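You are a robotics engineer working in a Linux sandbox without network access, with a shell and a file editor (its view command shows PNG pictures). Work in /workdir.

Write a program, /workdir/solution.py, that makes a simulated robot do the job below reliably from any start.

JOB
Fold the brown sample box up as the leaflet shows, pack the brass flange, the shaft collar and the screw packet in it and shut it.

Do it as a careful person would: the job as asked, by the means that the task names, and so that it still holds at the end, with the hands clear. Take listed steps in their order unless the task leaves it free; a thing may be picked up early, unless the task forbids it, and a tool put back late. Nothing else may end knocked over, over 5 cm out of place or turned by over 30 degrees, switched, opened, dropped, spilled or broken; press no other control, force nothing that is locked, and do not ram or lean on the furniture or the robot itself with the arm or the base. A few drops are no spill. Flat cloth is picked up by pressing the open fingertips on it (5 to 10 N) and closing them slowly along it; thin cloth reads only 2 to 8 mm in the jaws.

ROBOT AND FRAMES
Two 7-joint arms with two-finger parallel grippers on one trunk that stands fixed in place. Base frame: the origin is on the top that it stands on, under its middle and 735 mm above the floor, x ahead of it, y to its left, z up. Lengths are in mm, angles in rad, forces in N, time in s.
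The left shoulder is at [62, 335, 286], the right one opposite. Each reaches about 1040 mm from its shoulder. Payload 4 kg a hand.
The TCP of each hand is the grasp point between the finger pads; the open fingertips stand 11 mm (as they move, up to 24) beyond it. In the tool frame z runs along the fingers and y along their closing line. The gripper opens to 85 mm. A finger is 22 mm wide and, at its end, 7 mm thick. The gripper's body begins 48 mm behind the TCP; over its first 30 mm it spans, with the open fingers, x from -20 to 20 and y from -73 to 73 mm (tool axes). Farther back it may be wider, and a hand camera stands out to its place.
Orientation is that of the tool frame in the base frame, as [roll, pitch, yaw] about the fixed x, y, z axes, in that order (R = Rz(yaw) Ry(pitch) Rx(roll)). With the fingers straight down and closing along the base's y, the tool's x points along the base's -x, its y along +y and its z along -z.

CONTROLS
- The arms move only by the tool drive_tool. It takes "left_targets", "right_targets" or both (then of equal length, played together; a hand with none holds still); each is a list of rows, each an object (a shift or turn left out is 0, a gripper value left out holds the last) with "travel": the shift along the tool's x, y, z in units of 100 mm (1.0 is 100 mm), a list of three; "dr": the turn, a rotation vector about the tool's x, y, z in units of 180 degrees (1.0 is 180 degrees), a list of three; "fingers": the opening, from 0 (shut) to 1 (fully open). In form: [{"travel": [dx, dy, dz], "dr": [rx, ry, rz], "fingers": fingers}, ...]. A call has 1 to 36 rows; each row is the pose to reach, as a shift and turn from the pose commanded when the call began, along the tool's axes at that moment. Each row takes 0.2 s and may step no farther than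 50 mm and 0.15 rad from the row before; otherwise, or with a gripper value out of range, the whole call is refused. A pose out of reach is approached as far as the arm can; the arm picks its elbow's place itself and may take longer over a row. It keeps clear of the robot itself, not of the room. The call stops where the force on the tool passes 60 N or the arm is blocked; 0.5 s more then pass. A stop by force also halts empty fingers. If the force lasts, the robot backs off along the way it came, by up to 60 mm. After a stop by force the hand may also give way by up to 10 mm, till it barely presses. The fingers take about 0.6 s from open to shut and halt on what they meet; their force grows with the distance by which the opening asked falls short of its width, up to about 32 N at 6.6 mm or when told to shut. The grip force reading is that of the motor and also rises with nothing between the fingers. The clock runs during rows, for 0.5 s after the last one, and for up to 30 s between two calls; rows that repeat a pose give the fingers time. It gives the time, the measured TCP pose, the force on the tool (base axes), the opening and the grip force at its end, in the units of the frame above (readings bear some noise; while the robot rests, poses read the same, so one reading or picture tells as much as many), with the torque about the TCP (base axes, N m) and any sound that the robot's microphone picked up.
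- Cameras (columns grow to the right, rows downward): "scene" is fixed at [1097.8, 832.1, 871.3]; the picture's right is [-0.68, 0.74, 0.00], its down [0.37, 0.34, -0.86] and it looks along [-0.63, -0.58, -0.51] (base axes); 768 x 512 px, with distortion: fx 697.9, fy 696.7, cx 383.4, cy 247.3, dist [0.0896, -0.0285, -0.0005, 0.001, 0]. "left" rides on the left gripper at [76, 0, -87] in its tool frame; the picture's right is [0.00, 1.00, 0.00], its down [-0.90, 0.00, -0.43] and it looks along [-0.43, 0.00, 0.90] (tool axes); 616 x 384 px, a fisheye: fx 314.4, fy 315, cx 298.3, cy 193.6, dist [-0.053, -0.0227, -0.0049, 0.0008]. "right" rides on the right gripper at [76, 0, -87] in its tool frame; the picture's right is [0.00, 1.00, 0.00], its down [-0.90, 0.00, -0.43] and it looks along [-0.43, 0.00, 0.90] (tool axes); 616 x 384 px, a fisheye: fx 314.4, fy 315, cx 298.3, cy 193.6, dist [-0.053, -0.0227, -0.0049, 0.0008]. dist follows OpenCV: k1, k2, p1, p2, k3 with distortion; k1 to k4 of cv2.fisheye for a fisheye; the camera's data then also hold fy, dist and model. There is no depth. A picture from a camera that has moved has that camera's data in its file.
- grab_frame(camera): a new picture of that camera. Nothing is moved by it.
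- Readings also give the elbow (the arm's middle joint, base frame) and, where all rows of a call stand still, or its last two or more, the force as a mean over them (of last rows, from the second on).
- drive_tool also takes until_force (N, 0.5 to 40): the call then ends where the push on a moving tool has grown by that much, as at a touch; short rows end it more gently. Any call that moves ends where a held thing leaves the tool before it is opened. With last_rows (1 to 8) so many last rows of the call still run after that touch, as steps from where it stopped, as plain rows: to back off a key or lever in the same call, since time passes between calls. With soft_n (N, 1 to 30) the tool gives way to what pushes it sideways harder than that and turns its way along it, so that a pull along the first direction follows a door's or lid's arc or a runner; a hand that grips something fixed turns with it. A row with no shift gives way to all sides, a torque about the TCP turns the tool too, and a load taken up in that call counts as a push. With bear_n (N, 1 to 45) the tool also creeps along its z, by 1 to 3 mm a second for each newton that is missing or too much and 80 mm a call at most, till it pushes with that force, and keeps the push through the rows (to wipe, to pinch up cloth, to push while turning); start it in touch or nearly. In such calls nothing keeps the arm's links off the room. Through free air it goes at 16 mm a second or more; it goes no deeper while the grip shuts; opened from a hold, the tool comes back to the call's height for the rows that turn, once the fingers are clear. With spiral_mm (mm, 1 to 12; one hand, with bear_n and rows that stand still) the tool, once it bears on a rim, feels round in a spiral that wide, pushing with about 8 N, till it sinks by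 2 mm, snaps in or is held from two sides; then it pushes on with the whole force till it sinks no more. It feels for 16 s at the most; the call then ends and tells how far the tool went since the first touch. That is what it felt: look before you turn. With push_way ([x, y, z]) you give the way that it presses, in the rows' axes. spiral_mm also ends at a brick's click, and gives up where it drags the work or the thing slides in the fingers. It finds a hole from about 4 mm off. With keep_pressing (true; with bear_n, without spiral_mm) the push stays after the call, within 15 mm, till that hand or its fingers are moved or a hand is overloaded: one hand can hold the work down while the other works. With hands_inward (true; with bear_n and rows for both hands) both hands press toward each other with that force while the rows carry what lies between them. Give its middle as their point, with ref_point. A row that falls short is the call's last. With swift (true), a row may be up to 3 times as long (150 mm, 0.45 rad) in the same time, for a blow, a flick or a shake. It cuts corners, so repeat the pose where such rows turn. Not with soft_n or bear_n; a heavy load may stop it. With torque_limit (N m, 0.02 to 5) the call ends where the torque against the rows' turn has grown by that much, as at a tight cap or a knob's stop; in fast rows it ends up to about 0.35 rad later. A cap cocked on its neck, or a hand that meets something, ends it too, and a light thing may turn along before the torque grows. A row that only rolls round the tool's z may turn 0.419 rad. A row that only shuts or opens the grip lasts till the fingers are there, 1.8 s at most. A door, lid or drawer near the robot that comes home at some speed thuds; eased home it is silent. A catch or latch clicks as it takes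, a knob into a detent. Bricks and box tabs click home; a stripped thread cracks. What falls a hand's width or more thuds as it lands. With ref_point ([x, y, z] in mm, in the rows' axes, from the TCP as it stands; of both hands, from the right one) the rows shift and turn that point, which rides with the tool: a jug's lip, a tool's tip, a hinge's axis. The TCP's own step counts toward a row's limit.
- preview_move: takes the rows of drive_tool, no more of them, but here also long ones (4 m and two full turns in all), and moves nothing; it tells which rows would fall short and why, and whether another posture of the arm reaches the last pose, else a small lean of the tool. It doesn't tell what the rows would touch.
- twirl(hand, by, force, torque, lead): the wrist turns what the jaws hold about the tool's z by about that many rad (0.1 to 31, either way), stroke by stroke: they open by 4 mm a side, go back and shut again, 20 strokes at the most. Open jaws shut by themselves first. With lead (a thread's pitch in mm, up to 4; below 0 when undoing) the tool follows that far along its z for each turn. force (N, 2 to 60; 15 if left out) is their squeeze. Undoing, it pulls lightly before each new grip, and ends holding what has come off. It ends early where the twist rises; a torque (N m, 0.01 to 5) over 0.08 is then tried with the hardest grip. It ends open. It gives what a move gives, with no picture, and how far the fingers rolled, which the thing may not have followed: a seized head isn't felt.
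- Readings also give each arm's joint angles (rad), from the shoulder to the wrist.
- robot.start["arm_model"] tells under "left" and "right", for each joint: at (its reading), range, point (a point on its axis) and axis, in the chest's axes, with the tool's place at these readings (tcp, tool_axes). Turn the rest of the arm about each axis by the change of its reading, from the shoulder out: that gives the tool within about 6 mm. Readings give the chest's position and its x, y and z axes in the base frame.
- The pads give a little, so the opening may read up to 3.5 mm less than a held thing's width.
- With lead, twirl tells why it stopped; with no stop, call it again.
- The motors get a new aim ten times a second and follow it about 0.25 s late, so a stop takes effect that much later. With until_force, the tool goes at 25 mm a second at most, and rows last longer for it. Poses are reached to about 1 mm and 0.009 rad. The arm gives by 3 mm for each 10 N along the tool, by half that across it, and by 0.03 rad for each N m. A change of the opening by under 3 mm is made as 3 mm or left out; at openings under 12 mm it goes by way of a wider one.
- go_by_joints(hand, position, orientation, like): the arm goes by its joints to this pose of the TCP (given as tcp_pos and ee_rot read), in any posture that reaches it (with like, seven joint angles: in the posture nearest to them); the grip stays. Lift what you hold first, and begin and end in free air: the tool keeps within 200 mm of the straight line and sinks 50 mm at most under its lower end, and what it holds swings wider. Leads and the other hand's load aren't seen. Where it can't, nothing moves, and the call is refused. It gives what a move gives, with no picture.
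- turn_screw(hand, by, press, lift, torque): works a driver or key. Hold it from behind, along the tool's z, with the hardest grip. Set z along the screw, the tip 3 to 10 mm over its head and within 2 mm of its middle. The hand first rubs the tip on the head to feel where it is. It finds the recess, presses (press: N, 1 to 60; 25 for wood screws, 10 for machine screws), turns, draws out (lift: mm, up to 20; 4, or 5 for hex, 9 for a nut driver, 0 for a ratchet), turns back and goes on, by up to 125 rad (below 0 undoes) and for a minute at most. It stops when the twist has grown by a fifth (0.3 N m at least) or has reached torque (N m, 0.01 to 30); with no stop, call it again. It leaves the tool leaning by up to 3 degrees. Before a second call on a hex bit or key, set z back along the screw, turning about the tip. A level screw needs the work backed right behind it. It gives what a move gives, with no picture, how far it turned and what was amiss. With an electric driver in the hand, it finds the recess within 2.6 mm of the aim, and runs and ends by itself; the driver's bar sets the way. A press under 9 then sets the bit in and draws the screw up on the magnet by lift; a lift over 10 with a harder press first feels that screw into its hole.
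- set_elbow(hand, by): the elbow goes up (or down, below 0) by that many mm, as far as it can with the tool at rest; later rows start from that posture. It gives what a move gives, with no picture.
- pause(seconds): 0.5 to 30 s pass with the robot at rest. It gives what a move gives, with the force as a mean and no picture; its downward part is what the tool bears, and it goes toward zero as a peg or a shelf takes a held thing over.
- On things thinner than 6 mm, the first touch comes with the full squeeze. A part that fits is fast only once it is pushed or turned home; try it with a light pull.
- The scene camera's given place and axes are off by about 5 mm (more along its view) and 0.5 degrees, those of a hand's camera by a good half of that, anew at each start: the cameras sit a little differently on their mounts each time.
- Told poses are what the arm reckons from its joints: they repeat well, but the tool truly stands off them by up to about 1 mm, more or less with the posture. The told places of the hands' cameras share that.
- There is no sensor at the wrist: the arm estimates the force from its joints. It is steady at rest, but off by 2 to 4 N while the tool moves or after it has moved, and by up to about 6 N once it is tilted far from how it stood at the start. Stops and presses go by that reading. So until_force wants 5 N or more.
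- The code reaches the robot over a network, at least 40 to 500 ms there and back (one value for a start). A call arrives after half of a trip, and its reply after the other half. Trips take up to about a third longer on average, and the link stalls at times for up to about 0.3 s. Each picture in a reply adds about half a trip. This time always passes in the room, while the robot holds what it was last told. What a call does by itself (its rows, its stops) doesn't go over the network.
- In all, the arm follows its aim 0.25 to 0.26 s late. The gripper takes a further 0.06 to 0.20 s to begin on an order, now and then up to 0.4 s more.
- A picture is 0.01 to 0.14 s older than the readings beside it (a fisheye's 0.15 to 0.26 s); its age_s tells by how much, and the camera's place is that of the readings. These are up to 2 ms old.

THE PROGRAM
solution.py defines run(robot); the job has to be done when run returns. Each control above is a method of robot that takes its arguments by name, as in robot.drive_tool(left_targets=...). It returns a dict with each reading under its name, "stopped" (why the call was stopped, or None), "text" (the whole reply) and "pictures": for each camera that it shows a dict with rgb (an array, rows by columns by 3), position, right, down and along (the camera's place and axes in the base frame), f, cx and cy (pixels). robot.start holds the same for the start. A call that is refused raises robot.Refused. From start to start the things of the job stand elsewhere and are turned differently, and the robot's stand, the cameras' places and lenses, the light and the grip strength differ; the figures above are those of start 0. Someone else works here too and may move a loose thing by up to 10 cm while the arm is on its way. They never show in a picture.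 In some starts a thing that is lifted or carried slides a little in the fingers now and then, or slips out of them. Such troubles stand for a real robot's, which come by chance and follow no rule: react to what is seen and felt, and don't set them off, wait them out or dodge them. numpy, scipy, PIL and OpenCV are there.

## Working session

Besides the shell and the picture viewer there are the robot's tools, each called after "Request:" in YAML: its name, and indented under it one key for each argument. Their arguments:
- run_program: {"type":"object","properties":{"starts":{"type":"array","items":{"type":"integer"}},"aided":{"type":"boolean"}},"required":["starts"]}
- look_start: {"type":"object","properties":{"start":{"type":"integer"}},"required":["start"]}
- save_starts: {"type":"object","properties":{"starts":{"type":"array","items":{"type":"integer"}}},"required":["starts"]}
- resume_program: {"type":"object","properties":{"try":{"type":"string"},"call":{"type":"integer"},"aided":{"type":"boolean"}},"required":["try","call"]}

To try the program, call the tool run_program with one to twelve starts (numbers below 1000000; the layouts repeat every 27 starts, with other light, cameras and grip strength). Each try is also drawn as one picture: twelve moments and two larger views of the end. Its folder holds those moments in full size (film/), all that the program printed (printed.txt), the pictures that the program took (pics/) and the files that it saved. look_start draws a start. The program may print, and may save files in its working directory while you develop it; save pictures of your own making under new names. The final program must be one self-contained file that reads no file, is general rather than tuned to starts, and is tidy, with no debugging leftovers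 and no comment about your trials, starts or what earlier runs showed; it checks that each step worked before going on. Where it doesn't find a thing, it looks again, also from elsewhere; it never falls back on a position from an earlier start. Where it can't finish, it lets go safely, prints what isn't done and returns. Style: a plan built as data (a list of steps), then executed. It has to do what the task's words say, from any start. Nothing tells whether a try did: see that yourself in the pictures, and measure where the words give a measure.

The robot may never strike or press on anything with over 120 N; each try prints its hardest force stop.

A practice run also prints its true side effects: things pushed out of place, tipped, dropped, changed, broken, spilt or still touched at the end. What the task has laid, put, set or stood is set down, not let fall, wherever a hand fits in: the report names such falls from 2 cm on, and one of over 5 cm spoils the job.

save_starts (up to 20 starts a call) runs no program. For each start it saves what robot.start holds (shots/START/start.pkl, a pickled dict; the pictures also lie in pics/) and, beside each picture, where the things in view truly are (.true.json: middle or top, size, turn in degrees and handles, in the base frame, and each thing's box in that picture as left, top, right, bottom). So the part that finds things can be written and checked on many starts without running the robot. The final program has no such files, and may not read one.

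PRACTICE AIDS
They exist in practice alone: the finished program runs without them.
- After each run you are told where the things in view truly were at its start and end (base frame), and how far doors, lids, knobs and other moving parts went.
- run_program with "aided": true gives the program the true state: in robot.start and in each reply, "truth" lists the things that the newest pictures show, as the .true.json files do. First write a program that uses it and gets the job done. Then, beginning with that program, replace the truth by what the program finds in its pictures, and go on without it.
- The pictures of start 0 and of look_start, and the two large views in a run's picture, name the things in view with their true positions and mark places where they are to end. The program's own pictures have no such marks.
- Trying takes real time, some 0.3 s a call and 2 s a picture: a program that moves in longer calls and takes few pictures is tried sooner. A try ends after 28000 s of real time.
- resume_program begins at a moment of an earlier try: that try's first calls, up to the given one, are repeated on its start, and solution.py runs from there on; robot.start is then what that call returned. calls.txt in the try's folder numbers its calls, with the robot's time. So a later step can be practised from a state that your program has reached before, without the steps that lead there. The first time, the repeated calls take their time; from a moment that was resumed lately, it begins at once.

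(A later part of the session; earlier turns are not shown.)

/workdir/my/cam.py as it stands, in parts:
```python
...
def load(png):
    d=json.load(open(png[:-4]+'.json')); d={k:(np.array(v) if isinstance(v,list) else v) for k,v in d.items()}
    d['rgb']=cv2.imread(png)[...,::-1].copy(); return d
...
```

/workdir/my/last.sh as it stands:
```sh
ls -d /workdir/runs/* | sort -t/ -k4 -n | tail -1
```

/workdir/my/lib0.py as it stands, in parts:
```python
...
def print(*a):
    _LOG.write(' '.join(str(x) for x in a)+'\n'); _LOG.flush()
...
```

```bash
cd /workdir; ls; ls my
```

```text
my
pics
runs
shots
solution.py
start0
a.png
b.png
cam.py
clear.py
e1.py
e10.py
e11.py
e12.py
e13.py
e14.py
e15.py
e16.py
e17.py
e18.py
e19.py
e2.py
e20.py
e21.py
e22.py
e3.py
e4.py
e5.py
e6.py
e7.py
e8.py
e9.py
kin.py
last.sh
leaf1.png
lg.sh
lib0.py
m1.png
m2.png
m3.png
mk.sh
mont.py
off.py
ops.py
patch.py
top.py
```

```bash
cd /workdir; cat my/mk.sh my/lg.sh; cat my/lib0.py; cat my/kin.py; cat my/clear.py
```

```text
cd /workdir; cat my/lib0.py my/kin.py my/clear.py my/ops.py my/$1.py > solution.py
cd /workdir; d=$(sh my/last.sh); cut -c1-230 $d/log.txt; tail -1 $d/calls.txt; ls $d/pics | grep png | tr '\n' ' '
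import time, pickle
import numpy as np, cv2
from scipy.spatial.transform import Rotation as Rot, Slerp
np.set_printoptions(precision=1, suppress=True, linewidth=160)
_LOG=open('log.txt','w')
def print(*a):
    _LOG.write(' '.join(str(x) for x in a)+'\n'); _LOG.flush()
def unit(v):
    v=np.asarray(v,float); return v/np.linalg.norm(v)
def frame(z,x):
    z=unit(z); x=np.asarray(x,float); x=unit(x-z*(x@z)); return np.column_stack([x,np.cross(z,x),z])
def rz(d): return Rot.from_euler('z',d,degrees=True).as_matrix()
def rax(a,d): return Rot.from_rotvec(unit(a)*np.radians(d)).as_matrix()
BASE=0
DOWN=frame([0,0,-1],[-1,0,0])
class Count:
    def __init__(s,r): s._r=r; s.n=0; s.start=r.start; s.Refused=r.Refused
    def __getattr__(s,k):
        f=getattr(s._r,k)
        def g(**kw): s.n+=1; return f(**kw)
        return g
class Bot:
    def __init__(s,robot):
        s.r=Count(robot); s.last=robot.start; s.cmd={}; s.grip={}; s.truth={}
        for h in('left','right'):
            s.cmd[h]=s.meas(h); s.grip[h]=s.last[h+'_opening']/85.
        s.note(robot.start); s.n=0; s.arm={h:Arm(robot.start if 'arm_model' in robot.start else pickle.load(open('/workdir/shots/20/start.pkl','rb')),h) for h in('left','right')}; s.O=np.zeros(3); s.B=np.eye(3)
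    def note(s,rep):
        if 'left_tcp_pos' in rep: s.last=rep
        tr=rep.get('truth')
        if tr:
            if isinstance(tr,dict): tr=tr.get('things',[])
            for t in tr: s.truth[t['name'].replace('brown sample ','')]=t
    def meas(s,h):
        return np.array(s.last[h+'_tcp_pos'],float), Rot.from_euler('xyz',s.last[h+'_ee_rot']).as_matrix()
    def force(s,h): return np.array(s.last[h+'_wrist_force'])
    def dense(s,h,way,step,ang):
        p,R=s.cmd[h]; g=s.grip[h]; out=[]
        for w in way:
            q=p if w[0] is None else np.asarray(w[0],float); Q=R if len(w)<2 or w[1] is None else w[1]; f=g if len(w)<3 or w[2] is None else w[2]
            rv=Rot.from_matrix(R.T@Q).as_rotvec()
            n=max(1,int(np.ceil(max(np.linalg.norm(q-p)/step,np.linalg.norm(rv)/ang)-1e-6)))
            for i in range(1,n+1):
                out.append((p+(q-p)*i/n,R@Rot.from_rotvec(rv*i/n).as_matrix(),f))
            p,R,g=q,Q,f
        return out
    def rows(s,h,pts):
        p,R=s.cmd[h]
        return [dict(travel=(R.T@(q-p)/100).tolist(),dr=(Rot.from_matrix(R.T@Q).as_rotvec()/np.pi).tolist(),fingers=float(np.clip(f,0,1))) for q,Q,f in pts]
    def move(s,left=None,right=None,step=40,ang=0.14,v=True,**kw):
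        P={h:s.dense(h,w,step,ang) for h,w in(('left',left),('right',right)) if w}
        n=max(len(x) for x in P.values())
        for h in P: P[h]+= [P[h][-1]]*(n-len(P[h]))
        for i in range(0,n,36):
            t0=time.time()
            rep=s.r.drive_tool(**{h+'_targets':s.rows(h,P[h][i:i+36]) for h in P},**kw); s.note(rep); s.n+=1
            for h in P:
                q,Q,f=P[h][i:i+36][-1]; s.cmd[h]=(q,Q); s.grip[h]=f
                m,M=s.meas(h)
                e=np.linalg.norm(m-q); ra=np.degrees(Rot.from_matrix(Q.T@M).magnitude())
                if v or rep['stopped'] or s.extra(rep): print(f'#{s.r.n+BASE} {h[0]}',s.B.T@(m-s.O),('err '+str(s.B.T@(m-q))) if e>1.5 else '','rot %.1f'%ra if ra>1 else '','F',np.round(s.B.T@s.force(h)).astype(int),'o%.0f'%rep[h+'_opening'] if rep[h+'_opening']>1 else '','c%.0f'%clearance(s) if clearance(s)<25 else '',s.extra(rep),s.angles() if s.truth else '')
                if rep['stopped'] or kw.get('bear_n') or kw.get('soft_n') or np.linalg.norm(m-q)>12: s.cmd[h]=(m,M)
            if rep['stopped']:
                if 'limit' in str(rep['stopped']) or 'limit' in rep['text']: raise SystemExit
                break
        return rep
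    def extra(s,rep):
        return [l.replace('hand out of reach, approached as far as the arm can','').replace(' (1 is at the shoulder)','').replace(': the force on the tool changed by as much as was asked; the commanded pose now lies on the row\'s line, as far along as the tool got',' touch') for l in rep['text'].split('\n') if not l.startswith(('t:','left_','right_','chest','pictures','left joints allow','right joints allow','stops so far'))] or ''
    def preview(s,h,way):
        p,R=s.cmd[h]
        return s.r.preview_move(**{h+'_targets':s.rows(h,[(np.array(w[0],float),w[1],s.grip[h]) for w in way])})
    def joints(s,h,p,R,like=None):
        kw={} if like is None else dict(like=[float(a) for a in like])
        rep=s.r.go_by_joints(hand=h,position=[float(a) for a in p],orientation=Rot.from_matrix(R).as_euler('xyz').tolist(),**kw); s.note(rep); s.n+=1
        s.cmd[h]=s.meas(h); print(f'#{s.n} joints',h,s.cmd[h][0],rep[h+'_joint angles'],rep['stopped'],s.extra(rep)); return rep
    def shot(s,cam,name=None):
        rep=s.r.grab_frame(camera=cam); s.note(rep); s.n+=1
        pic=rep['pictures'][cam]
        if name: pickle.dump((dict(pic),rep.get('truth'),{k:v for k,v in s.last.items() if k not in('pictures','truth')}),open(name+'.pkl','wb'))
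        return pic
    def angles(s):
        ab=lambda k:''.join(w[0] for w in k.split()[1:]).upper()
        t=s.truth['box']
        cur={ab(k):round(u['now']) for k,u in sorted(s.truth.items()) if 'now' in u}; cur['|']=f"{t['centre'][0]:.0f},{t['centre'][1]:.0f},{t['centre'][2]:.0f} {t['yaw']:.0f}/{t['tilt']}"
        old=getattr(s,'old',{}); s.old=cur
        return ' '.join(f'{k}={v}' for k,v in cur.items() if v!=old.get(k,0))
    def box(s):
        t=s.truth['box']; return np.array([t['centre'][0],t['centre'][1],0.]), rz(t['yaw'])
    def go(s,h,p,R,**kw):
        A=s.arm[h]; q=A.solve(np.array(p,float),R,**kw); q0=np.array(s.last[h+'_joint angles'])
        n=int(np.abs(q-q0).max()/0.1)+2; p0=s.cmd[h][0]; way=[]
        for t in np.linspace(0,1,n)[1:]:
            c,C,_,_=A.fk(q0+(q-q0)*t); c[2]=max(c[2],min(p0[2],p[2])); way.append((c,C))
        way[-1]=(p,R); rep=s.move(**{h:way},v=0,step=48,ang=0.148)
        if 'short by' in rep['text'] and np.linalg.norm(s.meas(h)[0]-p)>5: print('GO FAILED',np.round(q,2).tolist(),rep[h+'_joint angles']); raise SystemExit
        if np.linalg.norm(s.meas(h)[0]-s.cmd[h][0])>1.5:
            s.cmd[h]=s.meas(h); rep=s.move(**{h:[(p,R)]},v=0)
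        if 0: print('go',h,np.round(q,2).tolist(),np.round(rep[h+'_joint angles'],2).tolist(),s.extra(rep)); return rep
def skew(a): return np.array([[0,-a[2],a[1]],[a[2],0,-a[0]],[-a[1],a[0],0.]])
class Arm:
    def __init__(s,start,h):
        m=start['arm_model'][h]; C=np.array(start['chest axes'],float).T; o=np.array(start['chest position'],float)
        s.at=np.array(m['at']); s.lim=np.array(m['range']); s.pt=np.array(m['point'])@C.T+o
        s.ax=np.array([unit(a) for a in m['axis']])@C.T; s.tcp=C@np.array(m['tcp'])+o
        u,_,v=np.linalg.svd(C@np.array(m['tool_axes']).T); s.R0=u@v
        s.K=[skew(a) for a in s.ax]; s.K2=[k@k for k in s.K]; s.h=h
    def fk(s,q):
        R=np.eye(3); t=np.zeros(3); P=np.empty((7,3)); A=np.empty((7,3))
        for i,d in enumerate(q-s.at):
            P[i]=R@s.pt[i]+t; A[i]=R@s.ax[i]
            R=R@(np.eye(3)+np.sin(d)*s.K[i]+(1-np.cos(d))*s.K2[i]); t=P[i]-R@s.pt[i]
        return R@s.tcp+t,R@s.R0,P,A
    def ik(s,p,R,q0,j3=None,it=60,wrap=True):
        q=np.array(q0,float)
        for _ in range(it):
            c,C,P,A=s.fk(q)
            e=np.r_[(p-c)/300,cv2.Rodrigues(R@C.T)[0].ravel()]
            J=np.vstack([np.cross(A,c-P).T/300,A.T])
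            if j3 is not None: J=np.vstack([J,np.eye(7)[2]]); e=np.r_[e,j3-q[2]]
            if np.abs(e).max()<3e-4: break
            d=J.T@np.linalg.solve(J@J.T+1e-4*np.eye(len(e)),e); q+=d*min(1,0.5/np.abs(d).max())
        else: return None
        return (q+np.pi)%(2*np.pi)-np.pi if wrap else q
    def seed(s,p,R):
        w=p-309*R[:,2]-s.pt[0]; return np.array([np.arctan2(w[1],w[0])*s.ax[0][2],0.3,0,1.9,0,0.9,0])
    def margin(s,q): return np.minimum(q-s.lim[:,0],s.lim[:,1]-q)
    def solve(s,p,R,j3s=(0,.3,-.3,.6,-.6,.9,-.9),need=0.25):
        best=None
        for j3 in j3s:
            q0=s.seed(p,R); c,C,P,A=s.fk(q0); q0[6]+=cv2.Rodrigues(R@C.T)[0].ravel()@A[6]
            q=s.ik(p,R,q0,j3)
            if q is None: continue
            m=s.margin(q)[[0,1,2,4,5,6]].min()
            if best is None or m>best[0]: best=(m,q)
            if m>need: break
        return None if best is None else best[1]
def hand_boxes(g):
    o=42.5*g; t=24-13*g**2.2
    bx=[((0,0,-122),(30,30,24)),((0,0,-75),(18,42,27)),((-46,0,-101),(11,16,19)),((80,0,-101),(20,15,19)),((50,0,-115),(15,8,8)),((57,0,-153),(23,45,12))]
    for s in(-1,1):
        bx+=[((0,s*(o+3.5),t-18),(11,3.5,18)),((0,s*(o+10),t-21),(8,3,15)),((0,s*(o+15),t-44),(18,15,8))]
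        y=o+30; y2=63+10*g
        bx+=[((0,s*(y+(y2-y)*k-10),t-50-k*(34+10*g)),(18,10,7)) for k in(0.15,0.4,0.7,1)]
    return np.array([b[0] for b in bx],float),np.array([b[1] for b in bx],float)
_U=np.array([(x,y,z) for x in(-1,0,1) for y in(-1,0,1) for z in(-1,0,1)],float)
def body(A,q,g):
    c,C,P,_=A.fk(q); m,h=hand_boxes(g)
    pts=(m[:,None]+h[:,None]*_U).reshape(-1,3)@C.T+c
    caps=[(c-C[:,2]*137,P[5],38),(P[5],P[5],58),(P[5],P[3],42),(P[3],P[3],65),(P[3],P[1],48),(P[1],P[1]*[1,1,0],50)]
    sp=np.concatenate([np.c_[np.linspace(a,b,14),np.full(14,r)] for a,b,r in caps])
    return dict(c=c,C=C,m=m,h=h,pts=np.r_[np.c_[pts,np.zeros(len(pts))],sp],sp=sp,hp=pts)
def sdf(Bd,X):
    L=(X[:,:3]-Bd['c'])@Bd['C']; d=np.abs(L[:,None]-Bd['m'])-Bd['h']
    d1=(np.linalg.norm(np.maximum(d,0),axis=2)+np.minimum(d.max(2),0)).min(1)
    d2=(np.linalg.norm(X[:,None,:3]-Bd['sp'][:,:3],axis=2)-Bd['sp'][:,3]).min(1)
    return (np.minimum(d1,d2)-X[:,3]).min()
def clearance(b):
    L,R=[body(b.arm[h],np.array(b.last[h+'_joint angles']),b.last[h+'_opening']/85) for h in('left','right')]
    return min(sdf(L,R['pts']),sdf(R,L['pts']))
def lean(R,d,deg): return rax(np.cross([0,0,1.],d),deg)@R
def at(P,R,pt=(0,0,24.)): return (P-R@np.array(pt,float),R)
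STILL=[(None,)]*3
```

```bash
cd /workdir; cat my/ops.py; for e in e13 e14 e15 e16 e17 e20 e21 e22; do echo "=== $e"; cat my/$e.py; done
```

```text
def reach(g): return 24-13*g**2.2
class Job:
    def __init__(s,robot):
        s.b=Bot(robot); s.r=s.b.r
        if 'box' not in s.b.truth: s.b.shot('scene'); s.b.shot('left'); s.b.shot('right')
        s.fix()
    def fix(s):
        s.c,s.B=s.b.box(); s.b.O,s.b.B=s.c,s.B
    def W(s,x,y,z): return s.c+s.B@np.array([x,y,z],float)
    def D(s,a): return s.B@np.array([np.cos(np.radians(a)),np.sin(np.radians(a)),0])
    def R(s,cam,ldir=0,ldeg=0):
        R=frame([0,0,-1],s.D(cam)); return lean(R,s.D(ldir),ldeg) if ldeg else R
    def P(s,x,y,z,R,pt=(0,0),g=0):
        p,R=at(s.W(x,y,z),R,(pt[0],pt[1],reach(g))); return p,R,g
    def hand(s,sg): return 'left' if sg*s.B[1,0]>0 else 'right'
    def mv(s,h,way,**kw): return s.b.move(**{h:way},**kw)
    def up(s,h,z=110,g=None):
        p,R=s.b.cmd[h]; s.mv(h,[(np.r_[p[:2],max(z,p[2])],R,g)],v=0)
    def go(s,h,pose):
        s.b.grip[h]=pose[2]; s.b.go(h,pose[0],pose[1])
    def hold(s,h,x,y,cam,ldir,ldeg=12,n=30):
        R=s.R(cam,ldir,ldeg)
        s.go(h,s.P(x,y,70,R)); s.mv(h,[s.P(x,y,7,R)],v=0)
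        s.mv(h,STILL,bear_n=n,keep_pressing=True,push_way=list(R.T@[0,0,-1]))
    def side(s,sg,peak=151,dwell=30):
        h=s.hand(sg); out=0 if sg>0 else 180; R=s.R(out)
        tip=lambda x,y,z: s.P(sg*x,y,z,R,(-11,0))
        def arc(a,r,n,y): a=np.radians(a); return tip(76.5+r*np.cos(a)-n*np.sin(a),y,1.5+r*np.sin(a)+n*np.cos(a))
        s.go(h,tip(128,20,70)); s.mv(h,[tip(128,20,-0.7)],v=0)
        s.mv(h,[arc(0,38,-2.2,20)],step=3)
        s.mv(h,[arc(a,38+max(a-40,0)/10,-2,20) for a in range(5,71,5)])
        s.mv(h,[arc(70,60,-2,20),tip(128,-30,50),tip(128,-30,12)],v=0)
        s.mv(h,[arc(a,36,-3,-30) for a in range(20,61,10)]+[arc(t,36,-1.5,-30) for t in(80,100,120,130,140,peak)])
        s.r.pause(seconds=dwell)
        s.mv(h,[arc(t,36,-1.5,-30) for t in(140,130,120,100,80,70)]+[tip(100,-30,70)])
    def ear(s,sx,sy,gap=12,cam=-90,ld=0,z=5,r=44):
        h=s.hand(sx); R=s.R(cam,-90,ld); G=.6
        def fin(x,y,z,g=G): return s.P(sx*(x+42.5*g),sy*y,z,R,g=g)   # x: pad face of the inner finger
        def arc(a):
            k=a; a=np.radians(a); u=np.array([-np.sin(a),np.cos(a)]); n=np.array([np.cos(a),np.sin(a)])
            C=np.array([(0,11),(0,-11),(-7,11),(-7,-11),(-13,8),(-13,-8)]); d=-C@n; w=np.exp(d-d.max()); c=w@C/w.sum()
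            return fin(*(np.array([76.5,58.5])+(r-max(0,k-60)/10-c@u)*u+(1.5+d.max())*n),z+min(k,60)/15,np.clip((k-30)/60,0,1)*G)
        s.go(h,fin(114,105,70,0)); s.mv(h,[fin(114,105,z,0)],v=0)
        s.mv(h,[arc(a) for a in range(-10,41,10)])
        s.mv(h,[arc(a) for a in range(50,131,10)])
        g=gap/85; s.mv(h,[fin(78-gap,58.5-24,10,g)]*4)
        s.mv(h,[fin(78-gap-4,58.5-24,10,g+8/85),fin(78-gap-4,58.5-24,70,g+8/85)])
    def carry(s,h,name,to,ldir,ldeg,cam,cam2=None,ldir2=None):
        c=np.array(s.b.truth[name]['centre'],float); A=lambda a: rz(a)[:,0]
        R=lean(frame([0,0,-1],A(cam)),A(ldir),ldeg); Q=rz((cam2 or cam)-cam)@R; z=3+20+11*np.sin(np.radians(ldeg))
        s.go(h,(np.r_[c[:2],90],R,.8)); s.mv(h,[(np.r_[c[:2],z],R)],v=0); s.mv(h,[(None,None,0)])
        s.mv(h,[(np.r_[c[:2],90],R),(np.r_[to,90],Q),(np.r_[to,z+.5],Q)],v=0); s.mv(h,[(None,None,.8)]*3+[(np.r_[to,100],Q)])
    def front1(s,h,x=45):
        R=s.R(-90); P=lambda y,z: s.P(x,y,z,R,(-11,0))
        def arc(a,r,n=-2.2): a=np.radians(a); return P(-110-r*np.cos(a)+n*np.sin(a),1.5+r*np.sin(a)+n*np.cos(a))
        s.go(h,P(-167,70)); s.mv(h,[P(-167,-.7)],v=0)
        s.mv(h,[arc(0,47)],step=3)
        s.mv(h,[arc(a,max(43,47-a/5)) for a in range(7,71,7)])
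        s.mv(h,[arc(70,66),P(-160,80)])
    def front2(s,h,x=38):
        R=s.R(0); O=lambda y,z,w: s.P(x,y+w/2,z,R,g=w/85)
        s.go(h,O(-166,70,60)); s.mv(h,[O(-166,8,60)],v=0)
        s.mv(h,[O(-150,14,55),O(-138,22,48),O(-124,30,36),O(-110,34,22)])
        s.mv(h,[O(-107,34,0)]*3)
        arc=lambda a,w=0: O(-61-45*np.cos(np.radians(a))-w/2,24.5+45*np.sin(np.radians(a)),w)
        s.mv(h,[arc(a) for a in(20,30,40,50,60,70,80,90,93)])
        s.r.pause(seconds=20)
        s.mv(h,[arc(a) for a in(90,80,70,60)]+[arc(60,20)]*3+[O(-100,115,30)])
    def front3(s,h,x=45):
        def I(y,z,w,l): Q=s.R(0,-90,l); return s.P(x,y,z,Q,(0,np.sign(Q[:,1]@s.D(90))*w/2),g=w/85)
        s.mv(h,[I(-135,115,0,25),I(-125,80,0,25)],v=0)
        s.mv(h,[I(-110,80,0,25),I(-80,82,0,25),I(-55,82,0,25)])
        s.mv(h,[I(-40,76,0,22),I(-29,67,0,19)])
        s.mv(h,[I(-22,58,0,15),I(-19,50,0,12)])
        s.mv(h,[I(-18,43,0,8),I(-19,36,0,5)])
        s.mv(h,[I(-21,28,0,0),I(-26,21,0,0)])
        s.mv(h,[I(-34,17,0,0),I(-40,16,0,0)])
        s.mv(h,[I(-44,16,0,0),I(-47,16,0,0)]); s.b.shot(h)
        s.mv(h,[I(-25,20,0,0),I(-25,90,0,0)]); s.b.shot(h)
    def turn(s,h,sx,y,cam,to,dyaw,via=(0,0),lift=30):
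        R=s.R(cam); G=lambda z,w: s.P(sx*76.5,y,z,R,g=w/85)
        s.go(h,G(90,30)); s.mv(h,[G(20,30)],v=0); s.mv(h,[(None,None,0)])
        p=s.b.cmd[h][0]; c0=s.c+np.r_[via,0]; to=np.r_[to,0]
        T=lambda c,a,z: (c+rz(a)@(p-s.c)+[0,0,z],rz(a)@R)
        n=int(abs(dyaw)/8)+1
        s.mv(h,[T(c0,0,1),T(c0,0,lift)]+[T(c0,dyaw*i/n,lift) for i in range(1,n+1)]+[T(to,dyaw,lift),T(to,dyaw,0)])
        s.mv(h,[(None,None,.3)]*3); s.up(h,120); s.b.shot(h); s.fix(); print(s.b.angles())
    def tab(s,h,hinge,out,L,peak=174,dwell=10,flip=False):
        R=s.R(out+180*flip); u=np.array([np.cos(np.radians(out)),np.sin(np.radians(out))]); r=L-6.5
        tip=lambda d,z: s.P(*(np.array(hinge)+d*u),z,R,(11 if flip else -11,0))
        def arc(a,r,n): a=np.radians(a); return tip(r*np.cos(a)-n*np.sin(a),1.5+r*np.sin(a)+n*np.cos(a))
        s.go(h,tip(L+8,70)); s.mv(h,[tip(L+8,40),tip(L+8,12),tip(L+8,4),tip(L+8,1.5),tip(L+8,-0.7)],v=0)
        s.mv(h,[arc(0,r,-2.2)],step=3)
        s.mv(h,[arc(a,r,-2) for a in range(6,91,6)])
        s.mv(h,[arc(a,r-2,-1.5) for a in(105,120,135,150,160,peak)])
        s.r.pause(seconds=dwell)
        s.mv(h,[arc(t,r-2,-1.5) for t in(160,145,130,115,100,85,70)]+[tip(25,70)])
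    def lid_up(s,h,x,R,dz=0,dwell=10):
        tip=lambda y,z: s.P(x,y,z+dz,R,(11,0))
        s.go(h,tip(228,90))
        def arc(c,a,r,n=-2): a=np.radians(a); return tip(c+r*np.cos(a)-n*np.sin(a),1.5+r*np.sin(a)+n*np.cos(a))
        s.mv(h,[tip(228,40),tip(228,12),tip(228,4),tip(228,1.5),tip(228,0)],v=0)
        s.mv(h,[arc(106.5,0,114,-1.5),arc(106.5,1.5,111.5)]+[arc(106.5,a,111) for a in(4,8,14,20,30,40,50,60,70,80,90,97)]); s.r.pause(seconds=dwell)
        s.mv(h,[arc(106.5,a,111.5) for a in(85,70,55,45)]+[tip(215,70),tip(215,5)]); s.b.shot(h); print(s.b.angles())
        T=lambda a,o: tip(61.5+45*np.cos(np.radians(a))+1.5-o,12+45*np.sin(np.radians(a)))
        s.mv(h,[tip(170,5),tip(140,9),tip(120,12),tip(109,12)]+[T(a,5) for a in(10,20,30,40,50,60,70)]+[tip(65,55)]); s.b.shot(h); print(s.b.angles())
        return tip
=== e13
def run(robot):
    j=Job(robot); b=j.b
    b.go('right',(400,-300,200),frame([0,0,-1],[0.3,-1,0]))
    j.go('left',j.P(128,20,100,j.R(0)))
    j.hold('right',-32,20,180,180,15); b.shot('left')
    j.side(1)
    j.go('left',j.P(128,-20,100,j.R(0)))
    j.up('right'); j.go('right',j.P(-128,20,100,j.R(180))); j.fix()
    j.hold('left',32,20,0,0,15); b.shot('right')
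    j.side(-1); print('--- sides')
    j.ear(-1,-1); j.ear(-1,1); b.shot('right')
    j.go('right',j.P(-128,-20,100,j.R(180)))
    j.up('left'); j.go('left',j.P(128,-20,100,j.R(0))); j.fix()
    j.hold('right',-30,0,180,180,15); b.shot('left')
    j.ear(1,1); j.ear(1,-1); b.shot('left'); print('--- ears')
    j.go('left',j.P(100,-130,100,j.R(-90)))
    j.up('right'); j.fix(); j.hold('right',-22,30,90,160,15)
    j.front1('left'); j.front2('left'); b.shot('left'); j.front3('left')
=== e14
BASE=98
def run(robot):
    j=Job(robot); b=j.b; h='left'; x=42
    def I(y,z,w,l): Q=j.R(0,-90,l); return j.P(x,y,z,Q,(0,np.sign(Q[:,1]@j.D(90))*w/2),g=w/85)
    j.mv(h,[I(-30,110,55,15),I(-62,95,55,30)],v=0)
    j.mv(h,[I(-58,75,55,30),I(-52,64,55,30)])
    j.mv(h,[I(-36,60,53,30),I(-21,55,50,30)])
    j.mv(h,[I(-20,47,48,25),I(-21,40,45,20)])
    j.mv(h,[I(-23,33,42,15),I(-26,27,38,10)])
    j.mv(h,[I(-30,21,33,5),I(-35,17,28,0)])
    j.mv(h,[I(-39,16,24,0)]*2)
    j.mv(h,[I(-43,16,20,0)]*2)
    j.mv(h,[I(-48,16,14,0)]*2)
    j.mv(h,[I(-54,16,7,0)]*3)
    j.mv(h,[I(-58,16,0,0)]*3)
    j.mv(h,[I(-45,16,26,0)]*3+[I(-45,90,26,0)]); b.shot(h)
=== e15
BASE=108
def run(robot):
    j=Job(robot); b=j.b; h='left'; x=42
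    def I(y,z,w,l): Q=j.R(0,-90,l); return j.P(x,y,z,Q,(0,np.sign(Q[:,1]@j.D(90))*w/2),g=w/85)
    j.up('right',100)
    R=j.R(180,180,20)
    j.go('right',j.P(-45,-58,85,R)); j.mv('right',[j.P(-45,-58,56,R)])
    for z in(50,47,44,41,38):
        j.mv('right',[j.P(-45,-58,z,R)]*2)
    j.mv(h,[I(-50,16,12,0)]*3)
    j.mv(h,[I(-46,16,16,0)]*3)
    j.mv(h,[I(-50,16,12,0)]*3)
    j.mv('right',[j.P(-45,-58,80,R)])
    j.mv(h,[I(-45,16,26,0)]*3+[I(-45,90,26,0)]); b.shot(h)
=== e16
BASE=124
def run(robot):
    j=Job(robot); b=j.b
    b.go('left',(330,260,200),frame([0,0,-1],[0.3,1,0]))
    j.up('right',120)
    j.turn('right',-1,20,90,(135,0),-175,via=(60,0))
    j.go('right',j.P(128,176,120,j.R(0)))
    j.hold('left',-35,135,180,180,15); b.shot('right')
    j.tab('right',(72.5,176),0,36.5)
    j.up('left'); j.go('left',j.P(-128,176,120,j.R(180))); b.shot('left'); j.fix()
    j.hold('right',35,135,0,0,15); b.shot('left')
    j.tab('left',(-72.5,176),180,36.5)
    j.go('left',j.P(-30,270,120,j.R(90))); b.shot('left')
    j.tab('left',(-30,219.5),90,37.5); b.shot('left')
=== e17
BASE=153
def run(robot):
    j=Job(robot); b=j.b
    j.tab('left',(-72.5,176),180,36.5,dwell=1)
    j.go('left',j.P(-30,270,120,j.R(90))); b.shot('left')
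    j.tab('left',(-30,219.5),90,37.5); b.shot('left')
    j.up('right',120); j.go('left',j.P(-20,270,120,j.R(90))); j.fix()
    R=j.R(90,90,8); G=lambda z,w: j.P(76.5,0,z,R,g=w/85)
    j.go('right',G(90,30)); j.mv('right',[G(20,30)],v=0); j.mv('right',[(None,None,0)])
    R=j.R(90); h='left'
    tip=lambda y,z: j.P(-20,y,z,R,(-11,0))
    def arc(a,r,n=-2): a=np.radians(a); return tip(61.5+r*np.cos(a)-n*np.sin(a),1.5+r*np.sin(a)+n*np.cos(a))
    j.mv(h,[tip(228,40),tip(228,12),tip(228,4),tip(228,1.5),tip(228,0)],v=0)
    j.mv(h,[arc(0,159,-1.5),arc(1,156.5)]+[arc(a,156-a/4) for a in(3,6,10,15,20,25,30)]); b.shot(h)
    j.mv(h,[arc(a,148-(a-30)/3) for a in(40,50,60)]); b.shot(h)
    j.mv(h,[arc(a,138) for a in(70,80,90)]); b.shot(h); b.shot('scene')
=== e20
BASE=180
def run(robot):
    j=Job(robot); b=j.b; j.c=np.array([195,26,0]); j.B=rz(-45); b.O,b.B=j.c,j.B
    R=j.R(-60,-20,14)
    j.go('right',j.P(45,-66,90,R)); j.mv('right',[j.P(45,-66,54,R)],v=0)
    j.mv('right',STILL,bear_n=22,keep_pressing=True,push_way=list(R.T@[0,0,-1]))
    R=j.R(-90); h='left'
    tip=lambda y,z: j.P(-25,y,z,R,(11,0))
    j.go('left',tip(228,90)); b.shot(h)
    def arc(c,a,r,n=-2): a=np.radians(a); return tip(c+r*np.cos(a)-n*np.sin(a),1.5+r*np.sin(a)+n*np.cos(a))
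    j.mv(h,[tip(228,40),tip(228,12),tip(228,4),tip(228,1.5),tip(228,0)],v=0)
    j.mv(h,[arc(106.5,0,114,-1.5),arc(106.5,1.5,111.5)]+[arc(106.5,a,111) for a in(4,8,14,20,30,40,50,60,70,80,90,97)]); j.r.pause(seconds=10); b.shot(h)
    j.mv(h,[arc(106.5,a,111.5) for a in(85,70,55,45)]+[tip(215,70),tip(215,5)]); b.shot(h); print(b.angles())
    j.mv(h,[tip(170,5),tip(140,9),tip(120,12)]); b.shot(h)
    j.mv(h,[tip(109,12)]); b.shot(h)
    T=lambda a,o: tip(61.5+45*np.cos(np.radians(a))+1.5-o,12+45*np.sin(np.radians(a)))
    j.mv(h,[T(10,4),T(20,5),T(30,5),T(40,5)]); b.shot(h)
    j.mv(h,[T(50,5),T(60,5),T(70,5)]); b.shot(h)
    j.mv(h,[tip(65,55),tip(58,54)]); b.shot(h); b.shot('scene'); print(b.angles())
=== e21
BASE=202
def run(robot):
    j=Job(robot); b=j.b; j.c=np.array([193.5,26,0]); j.B=rz(-44.3); b.O,b.B=j.c,j.B
    R=j.R(-90); h='left'
    tip=lambda y,z: j.P(-25,y,z,R,(11,0))
    for w in([(52,54),(46,54)],[(40,56),(32,55)],[(24,53),(15,50)],[(5,48),(-5,46.5)],[(-15,45.5),(-25,45)]):
        j.mv(h,[tip(*p) for p in w]); b.shot(h); print(b.angles())
    j.mv(h,[tip(-25,120)]); b.shot(h); print(b.angles())
    j.up('right',150); j.r.pause(seconds=20); b.shot(h); b.shot('scene'); print(b.angles())
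=== e22
BASE=162
def run(robot):
    j=Job(robot); b=j.b; j.c=np.array([135.5,0,0]); j.B=rz(-90); b.O,b.B=j.c,j.B
    j.tab('left',(-30,219.5),90,37.5,peak=140,dwell=.5)
    j.up('right',120); b.go('left',(340,260,170),frame([0,0,-1],[0,-1,0])); j.c=np.array([135,-1,0])
    j.turn('right',1,10,90,(235,60),90,via=(70,40),lift=3)
    R=j.R(-90,-90,20); P=lambda z: j.P(-40,-52.8,z,R,(-11,0))
    j.go('right',P(95)); j.mv('right',[P(56)],v=0)
    j.mv('right',STILL,bear_n=20,keep_pressing=True,push_way=list(R.T@[0,0,-1]))
    h='left'; tip=j.lid_up(h,30,j.R(-90,0,15),1.8)
    for w in([(58,54),(52,54)],[(46,54),(40,55)],[(32,54),(24,52)],[(15,49),(5,47)],[(-15,45),(-25,44)]):
        j.mv(h,[tip(*p) for p in w]); b.shot(h); print(b.angles())
    j.mv(h,[tip(-15,120)]); b.shot(h); print(b.angles())
    j.up('right',150); j.r.pause(seconds=20); b.shot(h); print(b.angles())
```

View /workdir/my/leaf1.png

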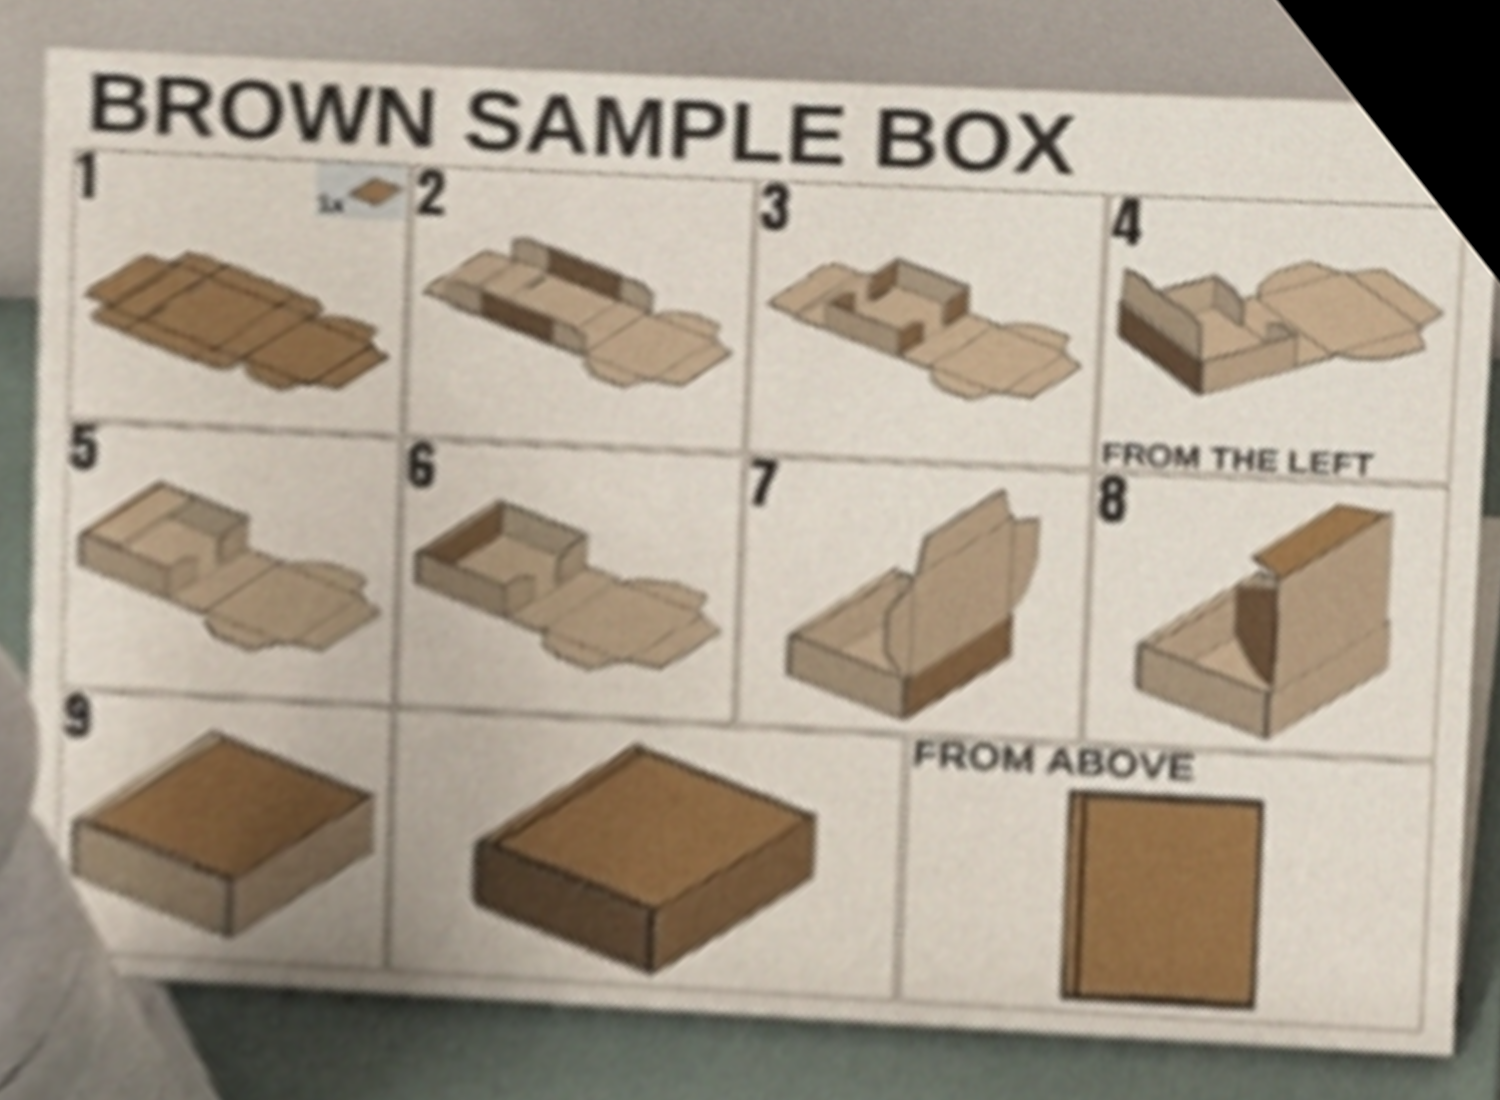

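```bash
cd /workdir; python3 -c "
import json
t=json.load(open('shots/20/pics/000_scene.true.json'))
t=t if isinstance(t,list) else t.get('things',t)
for x in t: print(json.dumps(x))
"; ls runs | tail -5; ls runs/041*; cat runs/041*/printed.txt | head -30
```

```text
{"name": "brown sample box", "centre": [234.0, -3.0, 2.0], "size": [153.0, 123.0, 3.0], "yaw": 85.0, "tilt": 0, "foot_top_z": [0.0, 3.0], "box": [225, 232, 314, 318]}
{"name": "brass flange", "centre": [256.0, -243.0, 9.0], "size": [44.0, 44.0, 18.0], "yaw": 132.0, "tilt": 0, "foot_top_z": [0.0, 18.0], "box": [208, 176, 232, 196]}
{"name": "brown sample box inside", "top": [232.0, -3.0, 3.0], "size": [126.0, 86.0], "yaw": 85.0}
{"name": "shaft collar", "centre": [142.0, -176.0, 9.0], "size": [40.0, 40.0, 17.0], "yaw": -160.0, "tilt": 0, "foot_top_z": [0.0, 17.0], "box": [276, 180, 297, 201]}
{"name": "screw packet", "centre": [85.0, 182.0, 9.0], "size": [55.0, 36.0, 18.0], "yaw": 123.0, "tilt": 0, "foot_top_z": [0.0, 18.0], "box": [369, 305, 410, 341]}
{"name": "brown sample box right front ear", "centre": [329.0, 87.0, 2.0], "handles": [[351.0, 81.0, 2.0]], "moves": "turns", "axis": [-0.09, -1.0, 0.0], "pivot": [301.0, 91.0, 2.0], "now": -0.0, "shut_open": [90.0, 0.0], "box": [208, 318, 248, 345]}
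{"name": "brown sample box inner wall", "centre": [369.0, -16.0, 2.0], "handles": [[383.0, -17.0, 2.0]], "moves": "turns", "axis": [-0.09, -1.0, 0.0], "pivot": [347.0, -14.0, 2.0], "now": -0.0, "shut_open": [90.0, 0.0], "box": [170, 258, 210, 331]}
{"name": "brown sample box wall top", "centre": [344.0, -13.0, 2.0], "moves": "turns", "axis": [-0.09, -1.0, 0.0], "pivot": [340.0, -13.0, 2.0], "now": -0.0, "shut_open": [90.0, 0.0], "box": [196, 257, 213, 325]}
{"name": "brown sample box front wall", "centre": [318.0, -11.0, 2.0], "moves": "turns", "axis": [-0.09, -1.0, 0.0], "pivot": [295.0, -9.0, 2.0], "now": -0.0, "shut_open": [90.0, 0.0], "box": [199, 250, 242, 326]}
{"name": "brown sample box right side", "centre": [243.0, 95.0, 2.0], "moves": "turns", "axis": [1.0, -0.09, 0.0], "pivot": [241.0, 73.0, 2.0], "now": -0.0, "shut_open": [90.0, 0.0], "box": [243, 298, 320, 339]}
{"name": "brown sample box left front ear", "centre": [311.0, -110.0, 2.0], "handles": [[334.0, -103.0, 2.0]], "moves": "turns", "axis": [-0.09, -1.0, 0.0], "pivot": [283.0, -108.0, 2.0], "now": -0.0, "shut_open": [90.0, 0.0], "box": [191, 232, 227, 256]}
{"name": "brown sample box right back ear", "centre": [160.0, 103.0, 2.0], "handles": [[140.0, 100.0, 2.0]], "moves": "turns", "axis": [0.09, 1.0, 0.0], "pivot": [185.0, 101.0, 2.0], "now": 0.0, "shut_open": [90.0, 0.0], "box": [312, 291, 347, 318]}
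{"name": "brown sample box left side", "centre": [225.0, -102.0, 2.0], "moves": "turns", "axis": [-1.0, 0.09, 0.0], "pivot": [227.0, -80.0, 2.0], "now": -0.0, "shut_open": [90.0, 0.0], "box": [222, 216, 291, 249]}
{"name": "brown sample box back wall", "centre": [150.0, 4.0, 2.0], "moves": "turns", "axis": [0.09, 1.0, 0.0], "pivot": [173.0, 2.0, 2.0], "now": -0.0, "shut_open": [90.0, 0.0], "box": [292, 227, 340, 298]}
{"name": "brown sample box left back ear", "centre": [142.0, -94.0, 2.0], "handles": [[124.0, -84.0, 2.0]], "moves": "turns", "axis": [0.09, 1.0, 0.0], "pivot": [167.0, -97.0, 2.0], "now": 0.0, "shut_open": [90.0, 0.0], "box": [286, 213, 318, 232]}
{"name": "brown sample box right lid wing", "centre": [77.0, 100.0, 2.0], "handles": [[67.0, 113.0, 2.0]], "moves": "turns", "axis": [1.0, -0.09, 0.0], "pivot": [78.0, 83.0, 2.0], "now": 0.0, "shut_open": [90.0, 0.0], "box": [343, 273, 397, 298]}
038_start20
039_start20
040_start20
041_start20
042_start20
calls.txt
film
film.png
log.txt
pics
printed.txt
solution.py
```

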